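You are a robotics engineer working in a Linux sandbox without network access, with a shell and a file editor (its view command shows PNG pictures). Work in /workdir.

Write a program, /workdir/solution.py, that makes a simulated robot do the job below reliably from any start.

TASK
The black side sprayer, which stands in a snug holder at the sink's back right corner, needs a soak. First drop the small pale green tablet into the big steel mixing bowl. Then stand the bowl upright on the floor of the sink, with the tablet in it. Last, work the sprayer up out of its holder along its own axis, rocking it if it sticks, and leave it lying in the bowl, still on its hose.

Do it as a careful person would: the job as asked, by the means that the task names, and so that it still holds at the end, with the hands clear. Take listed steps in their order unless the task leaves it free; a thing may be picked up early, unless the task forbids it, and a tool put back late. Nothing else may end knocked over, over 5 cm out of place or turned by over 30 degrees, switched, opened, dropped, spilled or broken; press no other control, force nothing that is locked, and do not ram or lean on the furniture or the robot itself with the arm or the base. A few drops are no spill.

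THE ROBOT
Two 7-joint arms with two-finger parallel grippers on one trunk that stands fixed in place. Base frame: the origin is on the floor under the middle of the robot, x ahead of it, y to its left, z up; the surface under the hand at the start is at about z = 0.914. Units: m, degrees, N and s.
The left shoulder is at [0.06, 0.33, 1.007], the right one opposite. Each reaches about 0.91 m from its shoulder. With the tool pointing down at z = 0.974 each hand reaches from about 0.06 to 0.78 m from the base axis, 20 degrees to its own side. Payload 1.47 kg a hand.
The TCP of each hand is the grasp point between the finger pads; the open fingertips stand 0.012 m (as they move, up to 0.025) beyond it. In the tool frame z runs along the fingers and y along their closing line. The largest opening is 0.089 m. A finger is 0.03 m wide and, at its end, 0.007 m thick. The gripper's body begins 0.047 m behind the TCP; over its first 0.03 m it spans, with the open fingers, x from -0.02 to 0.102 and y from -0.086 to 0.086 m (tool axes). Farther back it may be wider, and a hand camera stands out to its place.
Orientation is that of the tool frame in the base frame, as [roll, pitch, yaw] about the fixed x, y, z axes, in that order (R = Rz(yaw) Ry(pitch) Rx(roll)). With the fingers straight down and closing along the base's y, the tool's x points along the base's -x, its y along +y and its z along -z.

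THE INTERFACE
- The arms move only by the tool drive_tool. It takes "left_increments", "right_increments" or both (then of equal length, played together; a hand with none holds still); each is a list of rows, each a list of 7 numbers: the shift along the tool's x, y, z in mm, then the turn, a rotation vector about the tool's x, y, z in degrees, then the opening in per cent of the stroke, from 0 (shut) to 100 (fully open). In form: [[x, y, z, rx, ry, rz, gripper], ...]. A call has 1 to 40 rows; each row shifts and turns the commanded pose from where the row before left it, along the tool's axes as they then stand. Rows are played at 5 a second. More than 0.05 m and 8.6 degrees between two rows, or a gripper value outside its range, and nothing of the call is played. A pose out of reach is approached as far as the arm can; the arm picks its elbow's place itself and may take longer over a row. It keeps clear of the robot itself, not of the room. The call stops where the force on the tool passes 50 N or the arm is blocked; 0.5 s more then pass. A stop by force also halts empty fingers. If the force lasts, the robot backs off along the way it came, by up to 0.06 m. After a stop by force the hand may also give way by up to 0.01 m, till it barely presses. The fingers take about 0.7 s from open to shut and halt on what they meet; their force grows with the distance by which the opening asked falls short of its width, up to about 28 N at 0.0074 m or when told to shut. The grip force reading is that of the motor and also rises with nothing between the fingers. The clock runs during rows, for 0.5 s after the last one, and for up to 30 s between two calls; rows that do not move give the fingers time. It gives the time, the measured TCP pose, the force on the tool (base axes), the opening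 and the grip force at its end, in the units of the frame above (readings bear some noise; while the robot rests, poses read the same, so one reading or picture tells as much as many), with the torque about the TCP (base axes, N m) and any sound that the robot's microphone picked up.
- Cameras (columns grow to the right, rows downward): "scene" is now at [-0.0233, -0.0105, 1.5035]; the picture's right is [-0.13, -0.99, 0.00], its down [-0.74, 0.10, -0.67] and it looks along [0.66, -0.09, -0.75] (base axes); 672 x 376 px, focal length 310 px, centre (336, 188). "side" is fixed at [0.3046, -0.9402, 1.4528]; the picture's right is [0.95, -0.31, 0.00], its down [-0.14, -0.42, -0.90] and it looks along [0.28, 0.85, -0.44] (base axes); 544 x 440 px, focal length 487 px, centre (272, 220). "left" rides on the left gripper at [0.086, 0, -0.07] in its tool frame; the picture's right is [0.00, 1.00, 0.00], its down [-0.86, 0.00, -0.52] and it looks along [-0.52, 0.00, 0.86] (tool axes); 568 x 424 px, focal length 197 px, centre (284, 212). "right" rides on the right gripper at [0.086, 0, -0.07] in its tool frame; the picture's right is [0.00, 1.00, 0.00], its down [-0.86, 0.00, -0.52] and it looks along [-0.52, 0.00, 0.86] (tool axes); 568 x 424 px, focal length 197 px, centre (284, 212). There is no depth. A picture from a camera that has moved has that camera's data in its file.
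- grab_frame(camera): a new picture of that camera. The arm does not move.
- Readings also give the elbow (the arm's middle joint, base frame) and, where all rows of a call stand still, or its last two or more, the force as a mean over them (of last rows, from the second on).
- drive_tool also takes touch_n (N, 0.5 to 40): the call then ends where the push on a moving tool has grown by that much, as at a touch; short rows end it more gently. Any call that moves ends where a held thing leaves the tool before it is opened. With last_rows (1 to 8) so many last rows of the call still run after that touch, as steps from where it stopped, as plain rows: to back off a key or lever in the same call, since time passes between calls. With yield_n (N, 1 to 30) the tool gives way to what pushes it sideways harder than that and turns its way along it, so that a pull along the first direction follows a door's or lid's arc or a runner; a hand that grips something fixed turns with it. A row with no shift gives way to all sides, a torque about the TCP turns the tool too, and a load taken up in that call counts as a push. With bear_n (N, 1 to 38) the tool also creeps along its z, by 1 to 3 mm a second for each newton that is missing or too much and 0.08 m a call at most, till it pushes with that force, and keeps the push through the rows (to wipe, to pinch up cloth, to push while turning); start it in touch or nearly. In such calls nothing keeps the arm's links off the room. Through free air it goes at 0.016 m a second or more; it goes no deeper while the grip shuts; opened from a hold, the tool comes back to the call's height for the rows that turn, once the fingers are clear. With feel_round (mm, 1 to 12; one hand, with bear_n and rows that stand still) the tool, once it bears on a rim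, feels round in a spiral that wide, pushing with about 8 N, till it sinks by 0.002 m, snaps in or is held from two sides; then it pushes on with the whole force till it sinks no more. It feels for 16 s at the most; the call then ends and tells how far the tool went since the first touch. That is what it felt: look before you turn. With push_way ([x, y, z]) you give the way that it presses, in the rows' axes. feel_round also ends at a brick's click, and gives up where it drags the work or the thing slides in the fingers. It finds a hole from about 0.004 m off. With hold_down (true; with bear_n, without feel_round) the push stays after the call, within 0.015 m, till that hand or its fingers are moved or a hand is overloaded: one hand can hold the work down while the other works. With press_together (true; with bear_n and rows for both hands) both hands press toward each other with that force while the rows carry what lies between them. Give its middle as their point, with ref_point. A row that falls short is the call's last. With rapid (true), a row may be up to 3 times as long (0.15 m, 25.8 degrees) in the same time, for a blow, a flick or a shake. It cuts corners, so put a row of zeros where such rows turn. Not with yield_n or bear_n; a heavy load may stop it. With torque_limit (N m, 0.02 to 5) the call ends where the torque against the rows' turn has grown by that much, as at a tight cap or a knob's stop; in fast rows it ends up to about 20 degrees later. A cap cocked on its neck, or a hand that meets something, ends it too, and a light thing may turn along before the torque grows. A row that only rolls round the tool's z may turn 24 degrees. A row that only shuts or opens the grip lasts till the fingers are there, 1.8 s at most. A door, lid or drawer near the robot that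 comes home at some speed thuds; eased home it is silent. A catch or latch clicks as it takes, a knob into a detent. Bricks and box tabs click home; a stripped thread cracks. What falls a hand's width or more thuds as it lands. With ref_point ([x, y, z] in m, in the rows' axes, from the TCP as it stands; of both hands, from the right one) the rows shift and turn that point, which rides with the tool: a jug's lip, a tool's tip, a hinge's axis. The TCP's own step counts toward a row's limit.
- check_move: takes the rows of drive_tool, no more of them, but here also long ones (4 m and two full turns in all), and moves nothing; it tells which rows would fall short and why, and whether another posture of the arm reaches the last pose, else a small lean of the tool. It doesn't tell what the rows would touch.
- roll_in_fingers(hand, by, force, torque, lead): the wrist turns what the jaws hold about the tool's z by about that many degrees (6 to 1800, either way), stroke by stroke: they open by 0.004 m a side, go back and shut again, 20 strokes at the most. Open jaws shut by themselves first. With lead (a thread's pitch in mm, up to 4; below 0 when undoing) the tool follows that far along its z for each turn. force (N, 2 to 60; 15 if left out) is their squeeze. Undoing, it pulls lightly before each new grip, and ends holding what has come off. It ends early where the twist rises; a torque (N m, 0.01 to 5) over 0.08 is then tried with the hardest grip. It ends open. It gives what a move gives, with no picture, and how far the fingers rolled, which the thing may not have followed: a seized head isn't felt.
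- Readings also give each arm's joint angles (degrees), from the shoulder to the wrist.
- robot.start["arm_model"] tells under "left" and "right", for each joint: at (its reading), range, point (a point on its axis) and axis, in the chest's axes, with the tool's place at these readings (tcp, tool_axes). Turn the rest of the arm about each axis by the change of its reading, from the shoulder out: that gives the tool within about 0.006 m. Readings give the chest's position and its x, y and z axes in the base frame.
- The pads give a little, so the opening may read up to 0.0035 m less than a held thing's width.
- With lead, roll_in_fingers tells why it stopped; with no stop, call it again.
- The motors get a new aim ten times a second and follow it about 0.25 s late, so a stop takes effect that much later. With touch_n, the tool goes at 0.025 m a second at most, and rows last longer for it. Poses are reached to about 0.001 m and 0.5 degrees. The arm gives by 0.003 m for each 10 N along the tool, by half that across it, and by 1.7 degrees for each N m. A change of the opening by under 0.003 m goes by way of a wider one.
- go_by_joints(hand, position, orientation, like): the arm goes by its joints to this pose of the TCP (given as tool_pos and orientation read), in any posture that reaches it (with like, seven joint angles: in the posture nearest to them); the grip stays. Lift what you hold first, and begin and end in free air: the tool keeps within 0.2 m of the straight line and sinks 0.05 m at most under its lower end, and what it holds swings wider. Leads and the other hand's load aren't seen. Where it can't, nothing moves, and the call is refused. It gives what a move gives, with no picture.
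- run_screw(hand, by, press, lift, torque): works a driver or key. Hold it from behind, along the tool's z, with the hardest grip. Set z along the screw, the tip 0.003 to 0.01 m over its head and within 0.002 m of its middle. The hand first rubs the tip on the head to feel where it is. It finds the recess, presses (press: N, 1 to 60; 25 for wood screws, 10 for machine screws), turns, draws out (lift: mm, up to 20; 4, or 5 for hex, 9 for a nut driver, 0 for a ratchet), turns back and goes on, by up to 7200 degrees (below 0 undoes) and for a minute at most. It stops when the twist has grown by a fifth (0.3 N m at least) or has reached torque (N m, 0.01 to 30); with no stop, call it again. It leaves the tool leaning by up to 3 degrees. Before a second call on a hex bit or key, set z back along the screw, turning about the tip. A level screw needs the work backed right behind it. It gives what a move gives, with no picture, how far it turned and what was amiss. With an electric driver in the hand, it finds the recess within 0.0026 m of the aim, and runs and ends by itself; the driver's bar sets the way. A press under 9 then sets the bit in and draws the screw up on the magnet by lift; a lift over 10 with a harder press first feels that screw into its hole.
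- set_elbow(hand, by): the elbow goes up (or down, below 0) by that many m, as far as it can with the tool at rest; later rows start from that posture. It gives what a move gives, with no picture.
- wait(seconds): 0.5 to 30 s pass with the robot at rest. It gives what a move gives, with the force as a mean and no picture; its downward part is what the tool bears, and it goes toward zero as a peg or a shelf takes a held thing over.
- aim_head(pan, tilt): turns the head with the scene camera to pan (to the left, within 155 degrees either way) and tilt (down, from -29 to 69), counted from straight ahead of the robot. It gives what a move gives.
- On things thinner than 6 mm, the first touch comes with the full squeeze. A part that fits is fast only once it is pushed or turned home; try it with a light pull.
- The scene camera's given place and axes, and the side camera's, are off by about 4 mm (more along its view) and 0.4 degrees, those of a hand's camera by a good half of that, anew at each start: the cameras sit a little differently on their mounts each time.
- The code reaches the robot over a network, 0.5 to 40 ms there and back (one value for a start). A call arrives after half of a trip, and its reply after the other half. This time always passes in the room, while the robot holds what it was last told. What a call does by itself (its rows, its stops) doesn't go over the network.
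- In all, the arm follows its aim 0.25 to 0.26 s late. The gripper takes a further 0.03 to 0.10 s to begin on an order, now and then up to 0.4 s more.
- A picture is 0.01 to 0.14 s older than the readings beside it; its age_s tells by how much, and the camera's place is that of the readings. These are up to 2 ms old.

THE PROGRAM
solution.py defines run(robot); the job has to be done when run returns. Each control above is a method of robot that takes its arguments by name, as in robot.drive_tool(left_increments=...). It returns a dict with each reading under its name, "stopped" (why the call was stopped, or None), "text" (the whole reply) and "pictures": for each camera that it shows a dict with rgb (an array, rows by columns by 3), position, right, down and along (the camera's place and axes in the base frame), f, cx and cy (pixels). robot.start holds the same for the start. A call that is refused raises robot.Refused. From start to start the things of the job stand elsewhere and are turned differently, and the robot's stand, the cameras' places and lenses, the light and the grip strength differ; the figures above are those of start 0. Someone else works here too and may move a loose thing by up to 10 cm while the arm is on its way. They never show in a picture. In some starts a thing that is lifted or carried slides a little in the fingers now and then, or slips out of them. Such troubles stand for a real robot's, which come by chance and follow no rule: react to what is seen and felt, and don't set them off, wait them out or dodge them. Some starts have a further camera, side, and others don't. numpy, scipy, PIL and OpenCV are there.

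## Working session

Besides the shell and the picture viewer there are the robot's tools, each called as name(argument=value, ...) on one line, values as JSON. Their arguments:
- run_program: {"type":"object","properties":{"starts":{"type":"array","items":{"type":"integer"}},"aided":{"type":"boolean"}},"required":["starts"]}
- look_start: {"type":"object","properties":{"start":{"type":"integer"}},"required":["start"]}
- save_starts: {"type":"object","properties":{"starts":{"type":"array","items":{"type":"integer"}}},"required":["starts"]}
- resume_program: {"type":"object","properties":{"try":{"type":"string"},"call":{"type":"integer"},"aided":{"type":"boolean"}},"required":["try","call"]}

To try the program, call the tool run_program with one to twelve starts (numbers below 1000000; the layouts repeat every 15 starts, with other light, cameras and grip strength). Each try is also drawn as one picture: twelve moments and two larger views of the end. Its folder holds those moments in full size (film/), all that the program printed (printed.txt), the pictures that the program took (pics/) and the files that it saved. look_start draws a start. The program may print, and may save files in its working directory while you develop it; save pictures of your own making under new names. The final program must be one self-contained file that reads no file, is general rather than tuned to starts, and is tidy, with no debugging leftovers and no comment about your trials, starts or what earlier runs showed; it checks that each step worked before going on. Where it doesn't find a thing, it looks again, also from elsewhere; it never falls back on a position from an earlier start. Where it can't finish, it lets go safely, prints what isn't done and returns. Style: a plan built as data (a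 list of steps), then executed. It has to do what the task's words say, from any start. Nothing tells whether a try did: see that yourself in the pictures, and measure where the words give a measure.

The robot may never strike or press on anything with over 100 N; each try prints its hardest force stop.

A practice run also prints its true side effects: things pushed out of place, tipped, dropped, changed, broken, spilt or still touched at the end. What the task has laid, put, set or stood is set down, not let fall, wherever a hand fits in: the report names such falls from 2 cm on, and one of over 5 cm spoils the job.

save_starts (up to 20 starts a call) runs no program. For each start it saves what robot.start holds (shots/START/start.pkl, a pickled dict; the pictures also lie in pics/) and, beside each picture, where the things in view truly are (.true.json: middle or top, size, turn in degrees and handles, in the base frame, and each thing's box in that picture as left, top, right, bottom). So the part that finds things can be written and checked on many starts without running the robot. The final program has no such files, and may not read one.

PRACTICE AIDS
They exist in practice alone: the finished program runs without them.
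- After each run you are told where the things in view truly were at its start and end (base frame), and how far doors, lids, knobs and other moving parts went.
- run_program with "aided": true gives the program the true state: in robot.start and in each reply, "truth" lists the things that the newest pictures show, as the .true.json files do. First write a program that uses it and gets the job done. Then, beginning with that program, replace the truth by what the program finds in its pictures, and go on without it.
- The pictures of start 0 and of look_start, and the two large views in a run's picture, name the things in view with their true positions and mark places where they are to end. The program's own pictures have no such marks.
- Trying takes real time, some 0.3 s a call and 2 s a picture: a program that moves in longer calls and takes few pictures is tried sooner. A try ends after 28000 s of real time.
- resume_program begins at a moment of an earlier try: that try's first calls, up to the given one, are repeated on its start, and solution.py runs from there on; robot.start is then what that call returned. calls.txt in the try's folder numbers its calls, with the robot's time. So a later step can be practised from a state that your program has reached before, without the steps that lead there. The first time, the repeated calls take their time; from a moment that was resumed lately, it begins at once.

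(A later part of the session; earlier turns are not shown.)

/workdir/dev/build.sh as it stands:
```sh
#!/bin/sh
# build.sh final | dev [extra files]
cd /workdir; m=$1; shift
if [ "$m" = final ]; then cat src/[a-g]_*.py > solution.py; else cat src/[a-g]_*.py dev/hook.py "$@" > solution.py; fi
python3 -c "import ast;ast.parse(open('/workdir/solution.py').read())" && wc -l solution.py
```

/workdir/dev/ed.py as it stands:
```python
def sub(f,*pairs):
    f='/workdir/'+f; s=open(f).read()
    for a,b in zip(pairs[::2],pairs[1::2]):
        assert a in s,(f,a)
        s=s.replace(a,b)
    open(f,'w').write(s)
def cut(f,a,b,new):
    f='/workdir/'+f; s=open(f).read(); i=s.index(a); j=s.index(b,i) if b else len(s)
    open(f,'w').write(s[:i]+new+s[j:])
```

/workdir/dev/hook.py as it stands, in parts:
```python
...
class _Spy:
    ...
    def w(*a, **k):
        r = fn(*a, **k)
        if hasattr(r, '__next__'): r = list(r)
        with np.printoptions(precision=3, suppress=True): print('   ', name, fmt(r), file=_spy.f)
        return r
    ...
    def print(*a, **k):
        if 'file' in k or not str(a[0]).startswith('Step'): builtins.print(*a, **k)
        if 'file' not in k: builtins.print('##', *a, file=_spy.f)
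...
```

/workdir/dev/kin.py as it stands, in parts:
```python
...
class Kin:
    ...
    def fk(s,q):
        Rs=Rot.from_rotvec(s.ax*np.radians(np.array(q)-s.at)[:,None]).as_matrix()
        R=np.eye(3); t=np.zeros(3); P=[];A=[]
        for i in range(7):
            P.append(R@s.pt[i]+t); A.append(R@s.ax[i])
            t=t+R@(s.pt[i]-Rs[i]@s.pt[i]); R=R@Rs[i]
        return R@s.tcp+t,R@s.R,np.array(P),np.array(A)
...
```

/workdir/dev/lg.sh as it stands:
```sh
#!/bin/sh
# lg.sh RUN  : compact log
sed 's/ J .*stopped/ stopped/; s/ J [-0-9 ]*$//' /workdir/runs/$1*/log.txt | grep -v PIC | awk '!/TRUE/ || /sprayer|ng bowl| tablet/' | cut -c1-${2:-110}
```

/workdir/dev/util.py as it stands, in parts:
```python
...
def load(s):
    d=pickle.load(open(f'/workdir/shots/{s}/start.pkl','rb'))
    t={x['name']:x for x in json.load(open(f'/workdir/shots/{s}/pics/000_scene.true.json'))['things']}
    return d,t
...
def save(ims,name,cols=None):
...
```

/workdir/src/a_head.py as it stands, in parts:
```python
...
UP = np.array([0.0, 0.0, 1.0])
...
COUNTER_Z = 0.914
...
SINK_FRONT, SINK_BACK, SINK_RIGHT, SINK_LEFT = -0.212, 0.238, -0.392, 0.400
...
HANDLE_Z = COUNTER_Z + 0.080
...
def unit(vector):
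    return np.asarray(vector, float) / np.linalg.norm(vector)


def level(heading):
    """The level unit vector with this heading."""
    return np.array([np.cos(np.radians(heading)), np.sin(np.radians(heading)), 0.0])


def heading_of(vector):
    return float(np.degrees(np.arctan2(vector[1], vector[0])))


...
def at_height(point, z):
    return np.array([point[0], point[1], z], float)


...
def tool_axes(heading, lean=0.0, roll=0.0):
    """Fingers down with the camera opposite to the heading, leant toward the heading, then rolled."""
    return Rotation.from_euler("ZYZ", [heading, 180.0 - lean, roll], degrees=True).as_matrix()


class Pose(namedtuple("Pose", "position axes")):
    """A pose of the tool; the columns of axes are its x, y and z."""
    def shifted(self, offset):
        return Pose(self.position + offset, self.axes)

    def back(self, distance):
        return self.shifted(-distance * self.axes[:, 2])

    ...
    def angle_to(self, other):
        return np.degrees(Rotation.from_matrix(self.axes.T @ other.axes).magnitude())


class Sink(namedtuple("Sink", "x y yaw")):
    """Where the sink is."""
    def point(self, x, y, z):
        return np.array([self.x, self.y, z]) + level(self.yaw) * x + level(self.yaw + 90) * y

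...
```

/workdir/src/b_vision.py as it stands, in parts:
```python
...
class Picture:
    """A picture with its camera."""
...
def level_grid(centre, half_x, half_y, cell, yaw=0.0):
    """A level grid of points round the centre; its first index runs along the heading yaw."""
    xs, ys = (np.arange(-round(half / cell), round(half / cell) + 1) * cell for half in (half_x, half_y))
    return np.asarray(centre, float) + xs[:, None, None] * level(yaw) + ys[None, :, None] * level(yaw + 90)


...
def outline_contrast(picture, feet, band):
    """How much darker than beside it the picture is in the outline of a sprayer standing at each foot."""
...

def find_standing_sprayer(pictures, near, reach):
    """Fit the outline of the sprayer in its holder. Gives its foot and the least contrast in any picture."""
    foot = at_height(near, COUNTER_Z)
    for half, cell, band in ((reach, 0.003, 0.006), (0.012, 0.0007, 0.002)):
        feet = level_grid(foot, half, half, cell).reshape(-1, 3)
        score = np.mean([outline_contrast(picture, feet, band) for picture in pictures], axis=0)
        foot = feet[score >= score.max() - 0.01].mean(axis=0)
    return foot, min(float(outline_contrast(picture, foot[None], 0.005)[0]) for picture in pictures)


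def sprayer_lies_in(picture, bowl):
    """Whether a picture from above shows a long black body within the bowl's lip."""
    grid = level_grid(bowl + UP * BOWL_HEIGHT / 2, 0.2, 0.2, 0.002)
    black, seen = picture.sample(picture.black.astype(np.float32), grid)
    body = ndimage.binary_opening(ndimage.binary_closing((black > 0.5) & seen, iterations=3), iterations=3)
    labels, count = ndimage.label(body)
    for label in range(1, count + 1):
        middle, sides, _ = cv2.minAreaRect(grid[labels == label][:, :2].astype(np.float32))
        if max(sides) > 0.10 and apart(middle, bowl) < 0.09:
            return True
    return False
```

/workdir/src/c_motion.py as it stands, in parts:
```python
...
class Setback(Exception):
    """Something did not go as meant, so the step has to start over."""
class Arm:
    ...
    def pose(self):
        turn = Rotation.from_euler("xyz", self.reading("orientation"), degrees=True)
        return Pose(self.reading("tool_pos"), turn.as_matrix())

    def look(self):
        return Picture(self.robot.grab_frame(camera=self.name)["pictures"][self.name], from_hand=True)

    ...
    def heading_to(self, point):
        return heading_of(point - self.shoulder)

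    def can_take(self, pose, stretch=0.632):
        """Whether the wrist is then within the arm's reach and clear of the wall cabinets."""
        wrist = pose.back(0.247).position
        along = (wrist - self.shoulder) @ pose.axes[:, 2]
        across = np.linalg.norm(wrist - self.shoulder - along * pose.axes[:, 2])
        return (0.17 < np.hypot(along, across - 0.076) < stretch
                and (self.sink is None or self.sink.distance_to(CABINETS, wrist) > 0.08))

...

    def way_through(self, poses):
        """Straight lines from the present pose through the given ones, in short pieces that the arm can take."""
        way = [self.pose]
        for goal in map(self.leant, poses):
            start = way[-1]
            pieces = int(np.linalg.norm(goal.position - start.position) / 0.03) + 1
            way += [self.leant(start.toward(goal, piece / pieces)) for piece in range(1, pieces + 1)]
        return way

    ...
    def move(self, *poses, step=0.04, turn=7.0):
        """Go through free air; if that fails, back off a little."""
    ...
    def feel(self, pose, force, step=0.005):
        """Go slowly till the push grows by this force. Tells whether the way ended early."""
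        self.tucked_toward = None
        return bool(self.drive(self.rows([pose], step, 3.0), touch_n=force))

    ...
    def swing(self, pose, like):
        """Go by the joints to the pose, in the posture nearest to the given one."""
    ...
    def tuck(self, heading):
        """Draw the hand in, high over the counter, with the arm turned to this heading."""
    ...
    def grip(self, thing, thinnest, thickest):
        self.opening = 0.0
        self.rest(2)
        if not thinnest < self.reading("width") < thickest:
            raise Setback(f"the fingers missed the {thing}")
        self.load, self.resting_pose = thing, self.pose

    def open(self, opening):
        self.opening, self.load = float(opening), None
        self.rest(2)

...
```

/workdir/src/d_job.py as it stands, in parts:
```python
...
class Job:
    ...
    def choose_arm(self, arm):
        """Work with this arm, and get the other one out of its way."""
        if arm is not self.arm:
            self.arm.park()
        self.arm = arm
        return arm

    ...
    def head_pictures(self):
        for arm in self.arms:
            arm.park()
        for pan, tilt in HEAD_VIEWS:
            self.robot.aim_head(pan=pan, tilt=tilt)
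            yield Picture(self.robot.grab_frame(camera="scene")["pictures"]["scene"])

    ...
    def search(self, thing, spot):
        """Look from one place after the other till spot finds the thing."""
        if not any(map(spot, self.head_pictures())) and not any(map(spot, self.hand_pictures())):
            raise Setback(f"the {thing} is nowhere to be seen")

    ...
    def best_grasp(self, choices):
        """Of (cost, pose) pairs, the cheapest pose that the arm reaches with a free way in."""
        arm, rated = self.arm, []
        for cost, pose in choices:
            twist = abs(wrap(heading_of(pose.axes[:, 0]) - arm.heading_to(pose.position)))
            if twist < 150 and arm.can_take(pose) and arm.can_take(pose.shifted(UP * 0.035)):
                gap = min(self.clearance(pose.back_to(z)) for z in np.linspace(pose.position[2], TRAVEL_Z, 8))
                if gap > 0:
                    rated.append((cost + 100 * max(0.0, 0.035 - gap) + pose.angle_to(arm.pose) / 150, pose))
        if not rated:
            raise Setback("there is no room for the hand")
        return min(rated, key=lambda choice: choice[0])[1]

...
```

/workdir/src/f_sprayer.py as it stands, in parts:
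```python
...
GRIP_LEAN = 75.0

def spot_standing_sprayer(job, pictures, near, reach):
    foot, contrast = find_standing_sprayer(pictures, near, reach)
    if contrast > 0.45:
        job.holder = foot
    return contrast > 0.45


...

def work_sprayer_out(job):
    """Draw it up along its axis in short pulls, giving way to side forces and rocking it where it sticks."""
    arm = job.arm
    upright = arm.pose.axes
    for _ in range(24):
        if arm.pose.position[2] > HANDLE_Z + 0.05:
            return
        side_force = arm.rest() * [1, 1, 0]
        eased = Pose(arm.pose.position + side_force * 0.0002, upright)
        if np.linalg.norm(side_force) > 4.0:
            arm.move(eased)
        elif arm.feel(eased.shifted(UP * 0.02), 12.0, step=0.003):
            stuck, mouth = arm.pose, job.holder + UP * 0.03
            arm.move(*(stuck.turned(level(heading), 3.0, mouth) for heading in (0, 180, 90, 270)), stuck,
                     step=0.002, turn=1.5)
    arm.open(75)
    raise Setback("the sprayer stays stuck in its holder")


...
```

```bash
cd /workdir && grep -v PIC runs/014_start14/log.txt | awk '!/TRUE/ || /sprayer|rigger/' | sed -n '/lay the sprayer/,/^86 /p' | sed 's/ J [-0-9 ]* / /' | cut -c1-210 | tail -36; grep -v PIC runs/014_start73/log.txt | sed -n 12,24p | cut -c1-140; grep -h " l dt" runs/014_start72/log.txt runs/012_start27/log.txt runs/012_start52/log.txt runs/010_start12/log.txt runs/010_start22/log.txt runs/014_start71/log.txt runs/013_start5/log.txt| grep " dt 9.. .* 99. " | cut -c1-170
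```

```text
71 124.5 l d 861 81 992 | -179 75 -179 F 0.2 0.8 0.5 T 0.06 0.02 0.01 w36.9 -78
72 125.8 l d 861 81 992 | -179 75 -179 F 0.3 1.1 0.2 T 0.05 -0.05 0.04 w36.9 -78
73 127.7 l dt 860 81 1014 | -179 75 -179 F 0.1 -1.0 -1.6 T -0.01 0.02 0.02 w36.2 -81
      TRUE sprayer [0.866, 0.088, 1.021] yaw -90.0 tilt 0 [0.936, 1.106]
      TRUE trigger [0.83, 0.081, 1.054] yaw None tilt None None
74 129.0 l d 861 81 1014 | -179 75 -179 F 0.4 0.2 -2.9 T -0.02 -0.01 0.01 w36.2 -81
      TRUE sprayer [0.867, 0.089, 1.02] yaw -90.0 tilt 0 [0.935, 1.105]
75 130.9 l dt 862 80 1034 | -179 75 -179 F 0.0 -0.2 -1.4 T -0.01 0.00 0.02 w36.2 -84
      TRUE sprayer [0.867, 0.088, 1.04] yaw -90.0 tilt 0 [0.956, 1.125]
      TRUE trigger [0.831, 0.08, 1.074] yaw None tilt None None
76 132.2 l d 862 80 1034 | -179 75 -179 F -0.3 -0.7 -1.8 T -0.02 0.00 0.01 w36.2 -84
      TRUE sprayer [0.867, 0.088, 1.04] yaw -90.0 tilt 0 [0.955, 1.125]
      TRUE trigger [0.831, 0.081, 1.074] yaw None tilt None None
77 134.1 l dt 862 82 1054 | -179 75 -178 F -0.5 -0.5 -1.6 T 0.03 0.01 -0.02 w36.2 -87
      TRUE sprayer [0.867, 0.09, 1.061] yaw -89.0 tilt 0 [0.976, 1.145]
      TRUE trigger [0.831, 0.082, 1.094] yaw None tilt None None
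78 140.6 l d 587 179 1295 | -115 53 -110 F 0.7 -0.5 -1.7 T 0.02 -0.18 0.08 w36.0 -100
      TRUE sprayer [0.585, 0.188, 1.296] yaw -80.0 tilt 33 [1.209, 1.384]
      TRUE trigger [0.548, 0.194, 1.329] yaw None tilt None None
79 144.7 l d 506 259 1113 | -145 -3 -86 F 1.3 0.0 -1.2 T 0.07 -0.04 0.20 w35.2 heard: click
      TRUE sprayer [0.496, 0.261, 1.113] yaw 7.0 tilt 81 [1.055, 1.171]
      TRUE trigger [0.477, 0.285, 1.15] yaw None tilt None None
80 145.5 l s 506 259 1113 | -145 -3 -86 F 1.3 -0.3 -1.4 T 0.10 0.01 0.18 w35.2 left hand out of reach, approached as far as the arm can: row 1
      TRUE sprayer [0.496, 0.261, 1.113] yaw 7.0 tilt 81 [1.056, 1.171]
81 149.2 l d 545 440 943 | 158 -30 -49 F 2.0 -2.3 -1.1 T 0.11 0.12 -0.03 w35.2 -96
      TRUE sprayer [0.537, 0.441, 0.948] yaw 30.0 tilt 106 [0.885, 1.011]
      TRUE trigger [0.528, 0.485, 0.967] yaw None tilt None None
82 150.5 l d 547 440 946 | 158 -30 -49 F 1.2 -2.2 -1.4 T 0.12 0.08 -0.01 w35.2 -96
      TRUE sprayer [0.539, 0.442, 0.951] yaw 30.0 tilt 106 [0.888, 1.015]
      TRUE trigger [0.53, 0.486, 0.97] yaw None tilt None None
    find_bowl [0.558 0.428 0.695] 0.59
84 153.1 l d 546 442 885 | 158 -30 -48 F 3.6 -2.4 -1.2 T 0.08 0.08 -0.03 w35.2 -101
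      TRUE sprayer [0.537, 0.444, 0.89] yaw 31.0 tilt 106 [0.827, 0.953]
      TRUE trigger [0.529, 0.487, 0.909] yaw None tilt None None
    find_bowl [0.558 0.428 0.695] 0.64
86 154.6 l d 544 443 876 | 158 -30 -49 F 1.6 -2.8 -0.6 T 0.06 0.06 0.02 w35.2 -102
    find_bowl [ 0.603 -0.215  0.914] 0.72
    find_bowl [0.384 0.095 0.695] 0.41
9 16.9 r g 344 -270 1249 | -180 0 12 F -0.6 0.4 0.1 T 0.00 -0.03 0.04 w88.9 J 11 -25 0 93 0 112 -0
10 20.0 r d 603 -216 1114 | 180 -24 12 F -0.4 -0.1 -0.3 T 0.02 0.01 0.00 w88.9 J 11 -4 1 105 0 54 0
      TRUE ng bowl [0.657, -0.216, 0.976] yaw 78.0 tilt 0 [0.914, 1.039]
      TRUE trigger [0.731, 0.031, 1.032] yaw None tilt None None
      TRUE vase [0.779, -0.163, 1.442] yaw -94.0 tilt 0 [1.333, 1.551]
      TRUE ng bowl [0.657, -0.216, 0.977] yaw 78.0 tilt 0 [0.914, 1.039]
    find_bowl [ 0.655 -0.221  0.914] 0.72
12 22.0 r d 654 -221 1114 | 180 -38 10 F 1.0 0.1 0.1 T 0.01 0.02 0.00 w88.9 J 10 -2 1 111 -0 33 0
      TRUE ng bowl [0.682, -0.217, 0.976] yaw 78.0 tilt 0 [0.914, 1.039]
    find_bowl [ 0.689 -0.219  0.914] 0.75
    sprayer_lies_in False
84 148.9 l dt 905 28 998 | 178 75 158 F -0.3 -0.3 -0.5 T -0.02 -0.06 0.03 w66.5 J 6 80 46 28 -92 7 -133 left hand out of reach, approached as far as the arm can: row 11 (
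150 249.0 l dt 913 26 994 | -180 75 160 F 0.6 -0.1 -0.2 T -0.02 0.04 -0.02 w66.4 J 16 82 12 22 -28 2 -164 stops so far: 3
84 153.3 l dt 904 28 995 | -179 75 180 F -0.7 -0.8 -0.8 T -0.04 0.00 0.00 w67.5 J 10 74 39 33 -115 29 -96
70 127.3 l dt 901 30 994 | 180 75 180 F 0.0 -0.3 -0.5 T 0.00 -0.02 -0.01 w67.1 J 11 70 31 37 -111 29 -92
78 143.4 l dt 902 31 994 | 180 75 161 F -0.2 -0.4 0.0 T -0.01 -0.02 0.02 w66.8 J 5 77 37 31 -93 5 -123
65 118.8 l dt 900 33 994 | 180 75 160 F -0.4 -0.1 0.1 T -0.02 0.00 0.01 w66.7 J 5 76 36 32 -95 5 -120
84 152.3 l dt 907 82 995 | 179 75 180 F 0.5 0.0 -0.3 T 0.01 0.04 -0.03 w66.9 J 5 65 31 45 -116 27 -86
72 129.2 l dt 907 81 994 | 180 75 179 F 0.1 0.0 -1.3 T -0.01 0.00 0.03 w66.9 J 3 66 34 46 -118 26 -87
```

```bash
cd /workdir && cat dev/kin.py | head -40; grep -h "leant" runs/01*/log.txt | cut -c1-200 | sed 's/ F .* J / J /' | head -24; python3 - <<'E'
import sys; sys.path.insert(0,'dev')
from util import *
from kin import Kin
np.set_printoptions(precision=3,suppress=True)
K=Kin(load(0)[0],'left')
for J in ((6,80,46,28,-90,8,-135),(5,77,37,31,-93,5,-123),(10,74,39,33,-115,29,-96),(16,82,12,22,-28,2,-164),(11,70,31,37,-111,29,-92)):
    tcp,R,P,A=K.fk(J); print(J,*[P[i] for i in (2,3,4,5,6)])
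E
```

```text
import numpy as np
from scipy.spatial.transform import Rotation as Rot
class Kin:
    def __init__(s,start,h):
        m=start['arm_model'][h]
        C=np.array(start['chest axes'],float).T; c=np.array(start['chest position'],float)
        s.at=np.array(m['at'],float); s.range=np.array(m['range'],float)
        s.pt=np.array(m['point'])@C.T+c; s.ax=np.array(m['axis'])@C.T; s.ax/=np.linalg.norm(s.ax,axis=1)[:,None]
        s.tcp=C@m['tcp']+c; s.R=C@np.array(m['tool_axes']).T
    def fk(s,q):
        Rs=Rot.from_rotvec(s.ax*np.radians(np.array(q)-s.at)[:,None]).as_matrix()
        R=np.eye(3); t=np.zeros(3); P=[];A=[]
        for i in range(7):
            P.append(R@s.pt[i]+t); A.append(R@s.ax[i])
            t=t+R@(s.pt[i]-Rs[i]@s.pt[i]); R=R@Rs[i]
        return R@s.tcp+t,R@s.R,np.array(P),np.array(A)
    def ik(s,p,R,q0,free=(0,1,2,3,4,5,6),it=80,margin=3):
        q=np.array(q0,float); free=list(free)
        for k in range(it):
            x,X,P,A=s.fk(q)
            e=np.r_[p-x,0.3*Rot.from_matrix(R@X.T).as_rotvec()]
            if np.linalg.norm(e)<1e-4: break
            J=np.vstack([np.cross(A,x-P).T,0.3*A.T])[:,free]
            d=J.T@np.linalg.solve(J@J.T+1e-4*np.eye(6),e)
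            d*=min(1,0.35/np.abs(d).max())
            q[free]+=np.degrees(d); q=np.clip(q,s.range[:,0]+margin,s.range[:,1]-margin)
        return q,np.linalg.norm(e)
8 17.4 r d 581 -214 1119 | -180 0 12 J 12 13 1 75 -0 92 0 the right wrist leant on something, up to 54 N hardest press of base, trunk or arm so far: 54 N stops s
14 28.0 r d 581 -215 1120 | -180 0 12 J 12 13 1 76 -0 92 0 the right wrist leant on something, up to 49 N hardest press of base, trunk or arm so far: 54 N stop
20 40.0 r d 581 -215 1118 | -180 0 12 J 12 13 1 76 -0 92 0 the right wrist leant on something, up to 25 N hardest press of base, trunk or arm so far: 54 N stops 
26 50.7 r d 582 -214 1118 | 180 -0 12 J 11 13 2 76 -0 91 0 the right wrist leant on something, up to 56 N hardest press of base, trunk or arm so far: 55 N stops
46 81.1 r d 593 -218 1115 | -180 -0 10 J -1 16 16 74 -4 91 4 the right wrist leant on something, up to 36 N hardest press of base, trunk or arm so far: 55 N sto
54 96.9 r d 593 -216 1094 | -180 0 12 J -1 15 16 78 -4 88 2 the right wrist leant on something, up to 20 N hardest press of base, trunk or arm so far: 55 N stop
55 98.3 r d 593 -216 1094 | -180 0 12 J -1 15 16 78 -4 88 2 the right wrist leant on something, up to 8 N hardest press of base, trunk or arm so far: 55 N stops 
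56 99.4 r d 592 -217 1094 | -180 0 12 J -1 15 16 78 -4 88 2 the right wrist leant on something, up to 18 N hardest press of base, trunk or arm so far: 55 N stop
57 100.4 r d 592 -216 1096 | -180 0 12 J -1 15 16 77 -4 89 2 the right wrist leant on something, up to 31 N hardest press of base, trunk or arm so far: 55 N 
58 101.3 r g 581 -249 1109 | 179 1 9 J -3 12 14 79 -4 90 2 the right wrist leant on something, up to 108 N hardest press of base, trunk or arm so far: 55 N stop
59 102.2 r g 576 -258 1115 | 179 1 8 J -3 11 14 79 -3 91 2 the right wrist leant on something, up to 29 N hardest press of base, trunk or arm so far: 55 N stops
64 112.9 r d 582 -214 1116 | 180 -0 12 J 12 13 1 76 -0 91 0 the right wrist leant on something, up to 51 N hardest press of base, trunk or arm so far: 55 N stop
70 123.6 l dt 906 31 998 | 178 74 159 J 6 80 46 28 -90 8 -135 the left forearm leant on something, up to 30 N stops so far: 1 stopped in row 12 (left hand): the 
71 124.7 l d 906 29 996 | -180 74 160 J 6 80 45 28 -91 8 -133 the left forearm leant on something, up to 9 N stops so far: 1
92 156.6 l dt 906 29 1001 | 176 75 157 J 6 80 44 27 -91 7 -133 the left forearm leant on something, up to 35 N stops so far: 2 stopped in row 11 (left hand): the
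93 157.7 l d 906 30 1002 | 176 75 156 J 6 80 44 27 -90 7 -134 the left forearm leant on something, up to 21 N stops so far: 2
94 160.2 l d 852 49 1109 | 176 75 157 J -0 49 26 59 -91 3 -109 the left forearm leant on something, up to 20 N stops so far: 2
114 189.5 l dt 905 28 997 | 179 75 159 J 6 80 45 28 -92 7 -132 the left forearm leant on something, up to 26 N stops so far: 3 stopped in row 12 (left hand): th
115 190.6 l d 905 29 995 | 179 75 159 J 6 80 44 28 -92 7 -131 the left forearm leant on something, up to 8 N stops so far: 3
136 222.4 l dt 906 30 1002 | 176 75 156 J 6 80 46 28 -91 7 -135 the left forearm leant on something, up to 36 N stops so far: 4 stopped in row 11 (left hand): t
137 223.6 l d 906 30 1002 | 176 75 156 J 6 80 45 27 -91 7 -135 the left forearm leant on something, up to 20 N stops so far: 4
138 226.1 l d 852 49 1112 | 176 75 157 J -1 49 28 59 -90 4 -111 the left forearm leant on something, up to 13 N stops so far: 4
158 257.0 l dt 906 30 997 | 178 75 158 J 6 80 44 28 -88 7 -136 the left forearm leant on something, up to 29 N stops so far: 5 stopped in row 12 (left hand): the
159 258.1 l d 906 30 997 | 178 75 158 J 6 80 44 28 -88 7 -135 the left forearm leant on something, up to 5 N stops so far: 5
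(6, 80, 46, 28, -90, 8, -135) [0.347 0.3   1.058] [0.349 0.261 1.022] [0.685 0.159 1.018] [0.685 0.159 1.018] [0.767 0.071 1.043]
(5, 77, 37, 31, -93, 5, -123) [0.344 0.305 1.073] [0.351 0.273 1.032] [0.689 0.177 1.021] [0.689 0.177 1.021] [0.766 0.082 1.037]
(10, 74, 39, 33, -115, 29, -96) [0.337 0.281 1.088] [0.343 0.246 1.049] [0.667 0.112 1.049] [0.667 0.112 1.049] [0.761 0.034 1.031]
(16, 82, 12, 22, -28, 2, -164) [0.339 0.25  1.048] [0.343 0.237 0.997] [0.677 0.129 0.99 ] [0.677 0.129 0.99 ] [0.776 0.071 1.035]
(11, 70, 31, 37, -111, 29, -92) [0.33  0.277 1.107] [0.34  0.248 1.065] [0.663 0.109 1.058] [0.663 0.109 1.058] [0.757 0.034 1.035]
```

```bash
cd /workdir && cat > dev/rel.py <<'E'
import sys,glob,re,numpy as np
from scipy.spatial.transform import Rotation as R
for r in sorted(sum([glob.glob('/workdir/runs/%s*'%a) for a in sys.argv[1:]],[])):
    o=[];cur=None
    for l in open(r+'/log.txt'):
        m=re.match(r'(\d+) \S+ l \S+ (\S+ \S+ \S+) \| (\S+ \S+ \S+) F .* w(\S+)',l)
        if m: cur=(np.array(m[2].split(),float),R.from_euler('xyz',np.array(m[3].split(),float),degrees=True),float(m[4]),m[1])
        m=re.match(r' +TRUE +trigger (\[.*?\])',l)
        if m and cur and 28<cur[2]<42:
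            v=cur[1].inv().apply(np.array(eval(m[1]))*1000-cur[0]); s='%.0f,%.0f,%.0f'%tuple(v)
            if not o or np.abs(v-last).max()>2.5: o.append(cur[3]+':'+s); last=v
    print(r[14:],' '.join(o))
E
python3 dev/rel.py 013 014; python3 - <<'E'
import sys,glob; sys.path.insert(0,'/workdir/dev')
from util import *
ims=[]
for r in ('014_start14','014_start60'):
    fs=sorted(glob.glob('/workdir/runs/'+r+'/pics/*_left.png'))
    ims+=[np.array(Image.open(f).convert('RGB'))[60:400,114:454] for f in fs[-5:-1]]
save(ims,'v.png',4)
E
```

```text
Traceback (most recent call last):
  File "/workdir/dev/rel.py", line 7, in <module>
    if m: cur=(np.array(m[2].split(),float),R.from_euler('xyz',np.array(m[3].split(),float),degrees=True),float(m[4]),m[1])
                                                                                                          ~~~~~^^^^^^
ValueError: could not convert string to float: 'as'
```

View /workdir/v.png

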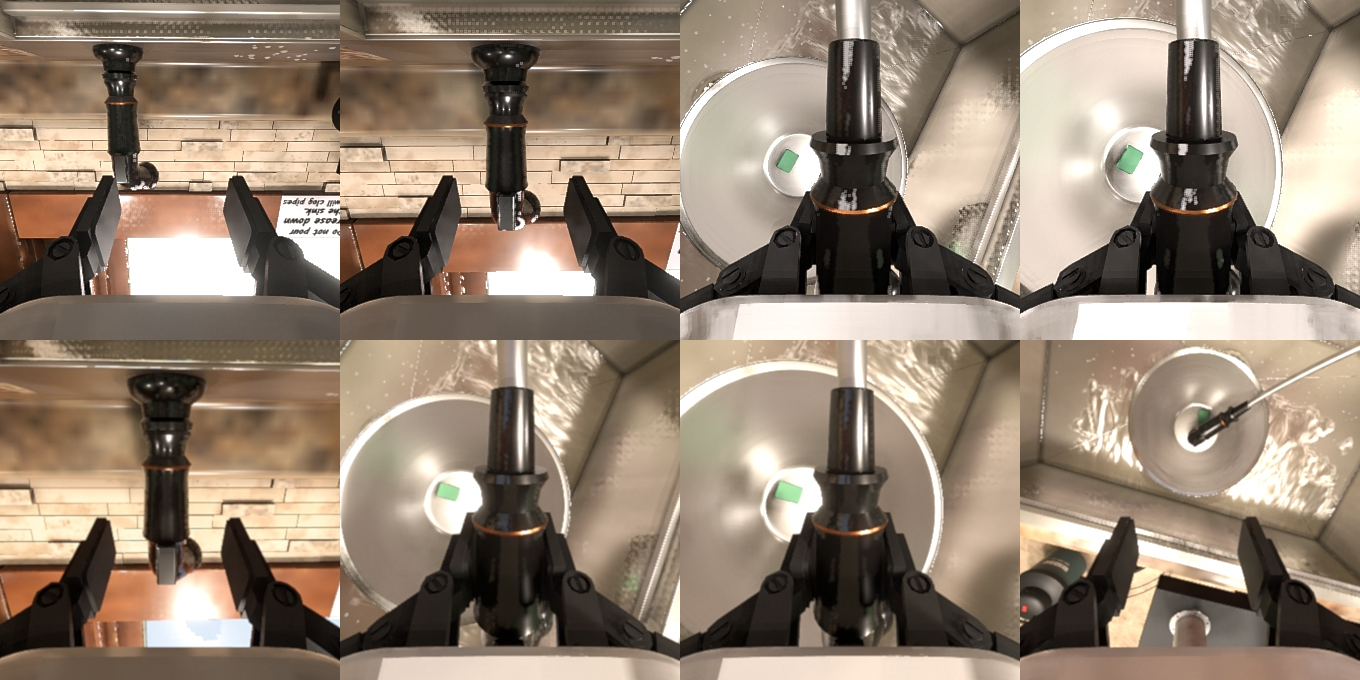

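```bash
cd /workdir && sed -i 's/F \.\* w(\\S+)/F .*? w([0-9.]+)/' dev/rel.py && python3 dev/rel.py 013 014; cat > dev/t_spr.py <<'E'
import sys,glob,re; sys.path.insert(0,'/workdir/dev')
from util import *
exec(open('/workdir/src/a_head.py').read()+open('/workdir/src/b_vision.py').read())
np.set_printoptions(precision=1,suppress=True)
for r in sorted(glob.glob('/workdir/runs/01[234]*')):
    st=int(r.split('start')[1]); S=Sink(*load(st%15)[1]['sink']['top'][:2],0); T=S.point(0.262,-0.319,COUNTER_Z)
    ps=[p for p in map(loadpic,sorted(glob.glob(r+'/pics/*_left.png'))) if abs(p['along'][2])<0.5 and p['position'][2]<1.0][:2]
    if len(ps)<2: continue
    ps=[Picture(p,True) for p in ps]
    j=find_standing_sprayer(ps,T+[0.01,0.01,0],0.04)[0]
    s=[find_standing_sprayer([p],T+[0.01,0.01,0],0.04)[0] for p in ps]
    n=np.array([level(heading_of(f-p.position)+90)[:2] for f,p in zip(s,ps)])
    t=np.linalg.solve(n,[a@f[:2] for a,f in zip(n,s)])
    L=open(r+'/log.txt').read(); sk=np.array(re.search(r'find_sink \[(.*?)\]',L)[1].split(),float); hd=np.array(re.search(r'find_standing_sprayer \[(.*?)\]',L)[1].split(),float)
    print(r[14:],'joint',(j-T)[:2]*1e3,'single',(s[0]-T)[:2]*1e3,(s[1]-T)[:2]*1e3,'tri',(t-T[:2])*1e3,'sink',(Sink(*sk).point(0.262,-0.319,0)-T)[:2]*1e3,'head',(hd-T)[:2]*1e3)
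E
python3 dev/t_spr.py
```

```text
013_start10 71:-32,1,-35 79:-29,1,-37 90:-32,2,-36
013_start2 71:-30,-1,-34
013_start5 75:-31,-0,-34 80:-27,-0,-36 81:-24,-2,-38 86:-22,-2,-35 90:-25,-3,-34 94:-28,-4,-32
013_start6 88:-28,1,-38
013_start8 71:-30,-0,-33 78:-25,-0,-35 87:-29,0,-33
013_start9 85:-28,0,-41
014_start14 73:-31,-0,-39 78:-28,-0,-46
014_start60 72:-30,-1,-35
014_start61 72:-31,0,-32
014_start63 74:-31,-0,-29 79:-26,0,-31 89:-30,0,-30
014_start64 87:-32,-0,-26 92:-29,0,-28 101:-31,-1,-27 108:-33,0,-25
014_start67 
014_start71 85:-29,-0,-35 92:-25,2,-36 104:-27,2,-34
014_start72 151:-28,-7,-41 161:-27,-6,-44
014_start73 
014_start77 71:-32,1,-19
012_start26 joint [ 6.7 -5.1] single [18.  -8.7] [19.  -6.2] tri [ 6.6 -5.5] sink [-5.  5.] head [-3.  4.]
012_start27 joint [ 2.3 -2.6] single [ 8.2 -7.5] [ 7.3 -4. ] tri [-2.1 -0.3] sink [ 5.4 -5.5] head [12.  3.]
012_start28 joint [ 1.5 -0.1] single [12.  -3.4] [ 4.7 -0.1] tri [-1.2 -0.2] sink [ 5. -5.] head [ 7. -3.]
012_start52 joint [-1.   0.1] single [ 6.1 -5.8] [ 3.4 -1.2] tri [-5.   2.5] sink [5. 0.] head [17.  6.]
013_start10 joint [ 8.7 -4.9] single [11.3 -6.2] [10.6 -3.4] tri [-0.4 -3.1] sink [-3.  15.3] head [2. 7.]
013_start2 joint [ 5.7 -3.9] single [ 6.1 -4.6] [ 5.2 -2.9] tri [-0.9 -2.5] sink [ 0. 10.] head [10.  7.]
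013_start5 joint [ 2.7 -0.6] single [ 9.6 -3.8] [ 5.6 -0.3] tri [-4.3  0.7] sink [-3.6  4.5] head [ 4. 11.]
013_start6 joint [ 7.2 -0.6] single [15.6 -3. ] [11.6  0.8] tri [-0.7  0.5] sink [9.3 8. ] head [ 9. -1.]
013_start8 joint [3.7 0.8] single [10.9 -1.6] [10.3  1.9] tri [-1.8  1.5] sink [-1.8 -7.3] head [ 8. -4.]
013_start9 joint [ 9.1 -4. ] single [16.5 -6.9] [17.  -4.5] tri [ 6.3 -3.8] sink [5. 0.] head [20.  6.]
014_start14 joint [9.7 0.8] single [9.8 0.4] [10.9  1.2] tri [6.  1.3] sink [-3.2  2.3] head [-1.  3.]
014_start60 joint [ 5.7 -2.4] single [ 7.1 -3.3] [ 6.  -1.4] tri [ 0.1 -1.4] sink [7.5 5.6] head [12.  2.]
014_start61 joint [ 4. -1.] single [ 3.6 -1. ] [ 4.9 -0.4] tri [ 1.4 -0.5] sink [7.5 2.6] head [ 8. -2.]
014_start63 joint [0.1 0.1] single [ 0.6 -0.3] [0.6 0.8] tri [-3.7  0.8] sink [0.8 6.3] head [-1.  5.]
014_start64 joint [-3.8 -0.3] single [-4.1 -0.3] [ 0.9 -1. ] tri [-2.9 -0.7] sink [-27.6  -4.5] head [13.  5.]
014_start67 joint [ 7.2 -3.5] single [ 7.2 -3.6] [ 6.8 -2.7] tri [ 3.3 -2.6] sink [-10.   0.] head [-9.  1.]
014_start71 joint [3.5 0.6] single [14.2 -1.7] [10.4  2.8] tri [-2.9  1.4] sink [  1.8 -12.7] head [  7. -11.]
014_start72 joint [12.2 -4.6] single [23.8 -7.9] [23.1 -3. ] tri [ 3.5 -3.1] sink [-7.8 -2.3] head [-5. -5.]
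014_start77 joint [-10.5   2.7] single [-11.7   2.9] [12.5 -0.4] tri [-3.4  0.3] sink [5. 5.] head [16.  8.]
```

```bash
cd /workdir && python3 - <<'E'
exec(open('dev/ed.py').read())
cut('src/b_vision.py','def find_standing_sprayer','def sprayer_lies_in','''def find_standing_sprayer(picture, near, reach):
    """Fit the outline of the sprayer in its holder. Gives its foot and the outline's contrast."""
    foot = at_height(near, COUNTER_Z)
    for half, cell, band in ((reach, 0.003, 0.006), (0.012, 0.0007, 0.002)):
        feet = level_grid(foot, half, half, cell).reshape(-1, 3)
        score = outline_contrast(picture, feet, band)
        foot = feet[score >= score.max() - 0.01].mean(axis=0)
    return foot, float(outline_contrast(picture, foot[None], 0.005)[0])


def crossing(sight_lines):
    """The point nearest to all lines, each given by two of its points."""
    across = [np.eye(3) - np.outer(unit(b - a), unit(b - a)) for a, b in sight_lines]
    return np.linalg.lstsq(sum(across), sum(matrix @ a for matrix, (a, _) in zip(across, sight_lines)), rcond=None)[0]


''')
cut('src/f_sprayer.py','def spot_standing_sprayer','def work_sprayer_out','''def spot_standing_sprayer(job, picture, near, reach):
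    foot, contrast = find_standing_sprayer(picture, near, reach)
    if contrast > 0.45:
        job.holder = foot
    return contrast > 0.45


def handle_grasp(job):
    """The fingertips round the handle, well off the trigger, with the camera hanging over the sink."""
    return Pose(at_height(job.holder - level(job.sink.yaw) * 0.004, HANDLE_Z), tool_axes(job.sink.yaw, GRIP_LEAN))


def grip_sprayer(job):
    arm = job.choose_arm(job.left)
    if arm.load:
        return
    corner = job.sink.point(SINK_BACK, SINK_RIGHT + 0.05, COUNTER_Z)
    if not any(spot_standing_sprayer(job, picture, corner, 0.09) for picture in job.head_pictures()):
        raise Setback("the sprayer is not seen in its holder")
    heading = arm.heading_to(job.holder)
    arm.tuck(heading)
    grasp = handle_grasp(job)
    arm.swing(grasp.back(0.14).shifted(UP * 0.06), [-heading - 45, 25, 55, 105, -150, 25, -45])
    arm.open(75)
    sight_lines = []
    for view in (grasp.back(0.10).shifted(grasp.axes[:, 1] * 0.09), grasp.back(0.06)):
        arm.move(view)
        picture = arm.look()
        if not spot_standing_sprayer(job, picture, job.holder, 0.04):
            raise Setback("the hand does not see the sprayer")
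        sight_lines.append((at_height(picture.position, COUNTER_Z), job.holder))
    job.holder = crossing(sight_lines)
    grasp = handle_grasp(job)
    arm.move(grasp.back(0.055))
    arm.feel(grasp, 5.0)
    if np.linalg.norm(arm.pose.position - grasp.position) > 0.007:
        raise Setback("the hand did not get round the sprayer")
    arm.grip("sprayer", 0.028, 0.042)


''')
sub('src/c_motion.py','''    def way_through(self''','''    def nearly_takes(self, pose):
        leant = self.leant(pose)
        return self.can_take(leant) and leant.angle_to(pose) < 9

    def way_through(self''')
sub('src/d_job.py','''            if twist < 150 and arm.can_take(pose) and arm.can_take(pose.shifted(UP * 0.035)):
''','''            lifted = pose.shifted(UP * 0.035)
            if twist < 150 and arm.nearly_takes(pose) and arm.nearly_takes(lifted):
''','''                    rated.append((cost + 100 * max(0.0, 0.035 - gap) + pose.angle_to(arm.pose) / 150, pose))
''','''                    strain = pose.angle_to(arm.pose) / 150 + lifted.angle_to(arm.leant(lifted)) / 4
                    rated.append((cost + 100 * max(0.0, 0.035 - gap) + strain, pose))
''')
E
sh dev/build.sh dev
```

```text
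1034 solution.py
```

run_program(starts=[14,67,72,73], aided=true)

```text
start 14: the program ran to its end; ended at 174 s after 97 calls; force stops 0; side effects: none; picture: runs/015_start14/film.png
truly, at the start (base frame, m): dishwasher tablet middle [0.473, -0.449, 0.921], turned 94.0 degrees; steel mixing bowl middle [0.547, -0.177, 0.976], turned 127.0 degrees; sink top [0.59, 0.4, 0.695], turned -90.0 degrees; side sprayer middle [0.867, 0.089, 0.999], turned -90.0 degrees
truly, at the end (base frame, m): dishwasher tablet middle [0.578, 0.431, 0.706], turned 97.0 degrees; steel mixing bowl middle [0.557, 0.428, 0.757], turned 117.0 degrees; sink top [0.59, 0.4, 0.695], turned -90.0 degrees; side sprayer middle [0.565, 0.405, 0.756], turned 61.0 degrees
truly, parts that move: sprayer trigger slides from 0 (shut) to 5 (open) mm: -0 at the start, -0 to -0 on the way, -0 at the end; tap temperature dial turns from 0 (shut) to 75 (open) degrees: 0 at the start, 0 to 0 on the way, 0 at the end; soap pump slides from 0 (shut) to 14 (open) mm: -0 at the start, -0 to -0 on the way, -0 at the end; tap lever turns from 0 (shut) to 56 (open) degrees: 0 at the start, 0 to 0 on the way, 0 at the end
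The sprayer lies in the bowl in the sink, with the tablet.

start 67: the program ran to its end; ended at 181 s after 100 calls; force stops 0; side effects: none; picture: runs/015_start67/film.png
truly, at the start (base frame, m): dishwasher tablet middle [0.434, -0.382, 0.921], turned 168.0 degrees; steel mixing bowl middle [0.48, -0.19, 0.976], turned -167.0 degrees; sink top [0.64, 0.35, 0.695], turned -90.0 degrees; side sprayer middle [0.917, 0.039, 0.999], turned -90.0 degrees
truly, at the end (base frame, m): dishwasher tablet middle [0.628, 0.361, 0.706], turned -80.0 degrees; steel mixing bowl middle [0.59, 0.369, 0.757], turned -168.0 degrees; sink top [0.64, 0.35, 0.695], turned -90.0 degrees; side sprayer middle [0.605, 0.345, 0.757], turned 66.0 degrees
truly, parts that move: sprayer trigger slides from 0 (shut) to 5 (open) mm: -0 at the start, -0 to -0 on the way, -0 at the end; tap temperature dial turns from 0 (shut) to 75 (open) degrees: 0 at the start, 0 to 0 on the way, 0 at the end; soap pump slides from 0 (shut) to 14 (open) mm: -0 at the start, -0 to -0 on the way, -0 at the end; tap lever turns from 0 (shut) to 56 (open) degrees: 0 at the start, 0 to 0 on the way, 0 at the end
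The sprayer lies in the bowl in the sink, with the tablet.

start 72: the program ran to its end; ended at 205 s after 112 calls; force stops 0; side effects: none; picture: runs/015_start72/film.png
truly, at the start (base frame, m): dishwasher tablet middle [0.394, -0.583, 0.921], turned 158.0 degrees; steel mixing bowl middle [0.624, -0.272, 0.976], turned 7.0 degrees; sink top [0.64, 0.35, 0.695], turned -90.0 degrees; side sprayer middle [0.917, 0.039, 0.999], turned -90.0 degrees
truly, at the end (base frame, m): dishwasher tablet middle [0.631, 0.385, 0.706], turned -173.0 degrees; steel mixing bowl middle [0.612, 0.381, 0.757], turned 9.0 degrees; sink top [0.64, 0.35, 0.695], turned -90.0 degrees; side sprayer middle [0.621, 0.36, 0.755], turned 60.0 degrees
truly, parts that move: sprayer trigger slides from 0 (shut) to 5 (open) mm: -0 at the start, -0 to -0 on the way, -0 at the end; dishwasher power button slides from 0 (shut) to 3 (open) mm: -0 at the start, -0 to -0 on the way, -0 at the end; dishwasher start button slides from 0 (shut) to 3 (open) mm: -0 at the start, -0 to -0 on the way, -0 at the end; tap temperature dial turns from 0 (shut) to 75 (open) degrees: 0 at the start, 0 to 0 on the way, 0 at the end; soap pump slides from 0 (shut) to 14 (open) mm: -0 at the start, -0 to -0 on the way, -0 at the end; tap lever turns from 0 (shut) to 56 (open) degrees: 0 at the start, 0 to 0 on the way, 0 at the end
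The sprayer lies in the bowl in the sink, with the tablet.

start 73: the program ran to its end; ended at 184 s after 100 calls; force stops 0; side effects: none; picture: runs/015_start73/film.png
truly, at the start (base frame, m): dishwasher tablet middle [0.377, -0.365, 0.921], turned -137.0 degrees; steel mixing bowl middle [0.596, -0.212, 0.976], turned 79.0 degrees; sink top [0.49, 0.35, 0.695], turned -90.0 degrees; side sprayer middle [0.767, 0.039, 0.999], turned -90.0 degrees; arrow card middle [0.735, -0.238, 1.402], turned 180.0 degrees
truly, at the end (base frame, m): dishwasher tablet middle [0.503, 0.377, 0.706], turned -86.0 degrees; steel mixing bowl middle [0.475, 0.38, 0.757], turned 70.0 degrees; sink top [0.49, 0.35, 0.695], turned -90.0 degrees; side sprayer middle [0.488, 0.353, 0.757], turned 60.0 degrees
truly, parts that move: sprayer trigger slides from 0 (shut) to 5 (open) mm: -0 at the start, -0 to -0 on the way, -0 at the end; dishwasher power button slides from 0 (shut) to 3 (open) mm: -0 at the start, -0 to -0 on the way, -0 at the end; dishwasher start button slides from 0 (shut) to 3 (open) mm: -0 at the start, -0 to -0 on the way, -0 at the end; tap temperature dial turns from 0 (shut) to 75 (open) degrees: 0 at the start, 0 to 0 on the way, 0 at the end; tap lever turns from 0 (shut) to 56 (open) degrees: 0 at the start, 0 to 0 on the way, 0 at the end; soap pump slides from 0 (shut) to 14 (open) mm: -0 at the start, -0 to -0 on the way, -0 at the end
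The sprayer lies in the bowl in the sink, with the tablet.
```

```bash
cd /workdir && python3 dev/sm.py 015; python3 dev/rel.py 015; sh dev/lg.sh 015_start73 100 | sed -n '/stand the bowl/,/lay the spr/p' | grep -v "tablet\|sprayer"; sh dev/lg.sh 015_start14 100 | sed -n '/lay the spr/,/^84 /p' | grep -v TRUE; cat dev/x1.py
```

```text
015_start14 spr r 0.024 z 0.756 yaw 61.0 tilt 116; bowl tilt 0 | link 0.139 cab pt 17 call 10 | Fmax 6 | leant 0 | setbacks 0 | sounds 0
015_start67 spr r 0.028 z 0.757 yaw 66.0 tilt 117; bowl tilt 0 | link 0.133 counter pt 11 call 92 | Fmax 6 | leant 0 | setbacks 0 | sounds 0
015_start72 spr r 0.023 z 0.755 yaw 60.0 tilt 116; bowl tilt 0 | link 0.109 cab pt 17 call 31 | Fmax 6 | leant 0 | setbacks 0 | sounds 0
015_start73 spr r 0.030 z 0.757 yaw 60.0 tilt 117; bowl tilt 0 | link 0.088 cab pt 17 call 39 | Fmax 6 | leant 0 | setbacks 0 | sounds 0
015_start14 71:-33,1,-28 78:-25,1,-31 86:-28,2,-30 87:-31,2,-28
015_start67 71:-32,-1,-28 86:-29,0,-29 92:-33,0,-27
015_start72 85:-32,0,-29 92:-30,-1,-31 93:-25,0,-33 96:-24,3,-32 101:-30,2,-29
015_start73 71:-32,-0,-24 78:-28,-0,-27 87:-31,-0,-25 91:-33,-0,-24
## Step: stand the bowl in the sink
41 65.5 r g 343 -270 1249 | -180 -0 12 F 0.2 0.5 -0.2 T 0.00 -0.02 0.00 w49.2
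42 67.3 r g 250 -549 1249 | -180 0 -49 F 0.2 0.4 0.6 T -0.03 0.06 -0.01 w49.2
43 69.8 l g 264 124 1249 | 180 0 -45 F -0.2 -0.6 -0.1 T 0.02 0.00 0.00 w88.6
44 73.5 l d 509 -122 1114 | 168 -0 45 F -0.3 0.0 -0.2 T -0.01 -0.01 0.02 w57.9
    find_bowl [ 0.597 -0.215  0.914] 0.74
46 75.9 l dt 508 -125 1078 | 168 0 45 F 0.3 0.5 0.7 T 0.00 0.02 0.01 w57.9
    find_bowl [ 0.601 -0.215  0.914] 0.67
48 79.1 l dt 521 -135 1023 | 168 -0 45 F 0.8 0.7 0.6 T -0.01 -0.02 0.00 w57.9
49 80.4 l d 521 -135 1023 | 168 -0 45 F 0.4 -0.2 -0.2 T 0.02 0.02 -0.06 w15.8
      TRUE ng bowl [0.61, -0.221, 0.977] yaw 81.0 tilt 0 [0.914, 1.04]
50 83.1 l d 521 -135 1060 | 168 -0 45 F -0.1 -0.2 -2.9 T 0.28 0.32 0.00 w15.8
      TRUE ng bowl [0.61, -0.221, 1.013] yaw 81.0 tilt 1 [0.949, 1.078]
51 84.4 l d 521 -135 1060 | 168 -0 45 F -0.3 -0.5 -3.5 T 0.30 0.33 0.01 w15.8
      TRUE ng bowl [0.611, -0.22, 1.013] yaw 81.0 tilt 1 [0.949, 1.077]
52 93.7 l d 404 482 837 | 168 0 34 F -0.5 0.4 -3.4 T 0.35 0.30 0.02 w15.8
      TRUE ng bowl [0.476, 0.382, 0.791] yaw 71.0 tilt 1 [0.725, 0.856]
53 96.8 l dt 404 481 804 | 168 0 34 F -0.2 -0.1 -4.5 T 0.37 0.24 0.00 w15.8 stopped in row 13 (left 
      TRUE ng bowl [0.476, 0.38, 0.758] yaw 70.0 tilt 1 [0.694, 0.823]
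54 98.1 l d 403 480 804 | 168 0 34 F -0.3 -0.2 0.9 T 0.00 -0.02 -0.01 w49.2
      TRUE ng bowl [0.475, 0.38, 0.757] yaw 70.0 tilt 0 [0.695, 0.82]
55 102.6 l d 396 492 1115 | 168 0 34 F 0.3 -0.2 0.6 T -0.01 0.00 0.02 w49.2
56 104.7 l d 407 389 1114 | 180 -12 10 F 0.1 0.2 0.1 T 0.03 0.02 -0.03 w49.2
    find_bowl [0.477 0.379 0.695] 0.72
## Step: lay the sprayer in the bowl
58 103.7 l g 341 402 1249 | 180 -0 14 F 0.3 0.4 -0.9 T 0.04 -0.04 0.00 w48.3
59 105.1 l g 250 549 1249 | -180 -0 49 F 0.4 -0.3 -0.4 T -0.01 0.01 -0.01 w48.3
    find_standing_sprayer [0.851 0.084 0.914] 0.58
62 108.3 l g 336 244 1249 | -180 -0 -17 F 0.3 0.0 0.0 T -0.03 -0.04 -0.01 w48.3
63 111.3 l g 712 82 1091 | 179 75 179 F -0.6 -0.4 0.3 T 0.00 -0.01 -0.01 w48.3
64 112.4 l d 712 83 1091 | 179 75 179 F 0.4 -0.3 -0.6 T -0.01 -0.03 0.02 w66.3
65 114.3 l d 750 173 1018 | -180 75 -179 F 0.9 0.1 -0.4 T -0.01 0.02 -0.03 w66.3
    find_standing_sprayer [0.863 0.079 0.914] 0.64
67 116.1 l d 789 84 1010 | -180 75 -179 F -0.4 -0.3 1.0 T 0.00 0.04 0.00 w66.3
    find_standing_sprayer [0.863 0.083 0.914] 0.64
69 117.4 l d 798 82 1009 | -180 75 -179 F 0.5 0.4 0.3 T 0.03 -0.02 0.02 w66.3
70 120.1 l dt 850 82 993 | -180 75 -179 F 0.1 -0.7 0.1 T -0.03 -0.02 0.03 w66.3
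71 121.4 l d 850 82 993 | 180 75 -180 F -0.7 -0.2 -0.2 T 0.03 0.02 0.03 w35.5
72 122.8 l d 850 82 993 | -180 75 -180 F 0.1 0.7 0.3 T 0.04 -0.04 0.04 w35.5
73 124.7 l dt 850 82 1014 | -180 75 -179 F 0.2 -1.0 -1.8 T -0.01 0.03 0.02 w35.5
74 126.0 l d 850 82 1014 | -180 75 -179 F -0.6 0.2 -1.6 T 0.00 0.02 0.01 w35.5
75 127.8 l dt 850 81 1035 | -180 75 -179 F -0.4 -0.4 -2.3 T 0.00 0.02 0.00 w35.5
76 129.2 l d 850 81 1035 | -180 75 -179 F 0.3 0.3 -1.6 T -0.01 0.00 -0.03 w35.5
77 131.1 l dt 850 82 1054 | -180 75 -179 F -0.4 0.6 -1.4 T -0.01 0.01 0.00 w35.5
78 137.3 l d 587 180 1295 | -115 52 -110 F 0.7 -0.9 -2.6 T 0.02 -0.04 0.05 w35.5
79 141.4 l d 506 258 1113 | -145 -3 -85 F 1.2 0.3 -1.4 T -0.01 -0.02 0.17 w35.5
80 142.3 l s 506 258 1113 | -145 -3 -85 F 1.3 -0.6 -0.8 T 0.00 -0.04 0.11 w35.5 J -6 -31 15 135 3 41
81 146.0 l d 543 440 945 | 158 -30 -49 F 2.8 -2.4 -0.1 T -0.01 -0.02 0.12 w35.5
82 147.3 l d 543 441 945 | 158 -30 -49 F 2.5 -2.6 -0.6 T -0.05 -0.05 0.12 w35.5
    find_bowl [0.554 0.426 0.695] 0.63
84 149.6 l d 542 438 886 | 158 -30 -49 F 3.5 -5.2 0.4 T -0.09 -0.05 0.14 w35.5
def _dev_run(robot):
    job=Job(robot); arm=job.arm=job.left; arm.opening=0.; arm.load='sprayer'
    job.sink=Sink(0.49,0.55,0); job.holder=job.sink.point(0.262,-0.319,COUNTER_Z); B=job.bowl=np.array([0.47,0.557,SINK_Z])
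    robot.aim_head(pan=38,tilt=42)
    def pic(): robot.grab_frame(camera='scene')
    along=heading_of(job.bowl-job.holder); d=level(along); R=tool_axes(along,-28)
    R=Pose(B,R).turned(R[:,0],-15,B).axes
    pic()
    for off,z in ((0.05,0.25),(0.10,0.25),(0.10,0.19),(0.14,0.19),(0.07,0.19),(0.01,0.19),(0.01,0.15),(0.01,0.12),(0.01,0.10),(0.01,0.09),(0.01,0.08)):
        arm.move(Pose(B+d*off+UP*z,R),step=0.008,turn=4); f=arm.rest(3); pic()
        if np.linalg.norm(f)>25 or f[2]>3: break
    arm.look(); arm.open(70); arm.rest(); pic(); arm.back_out(); arm.look(); arm.park(); pic()
```

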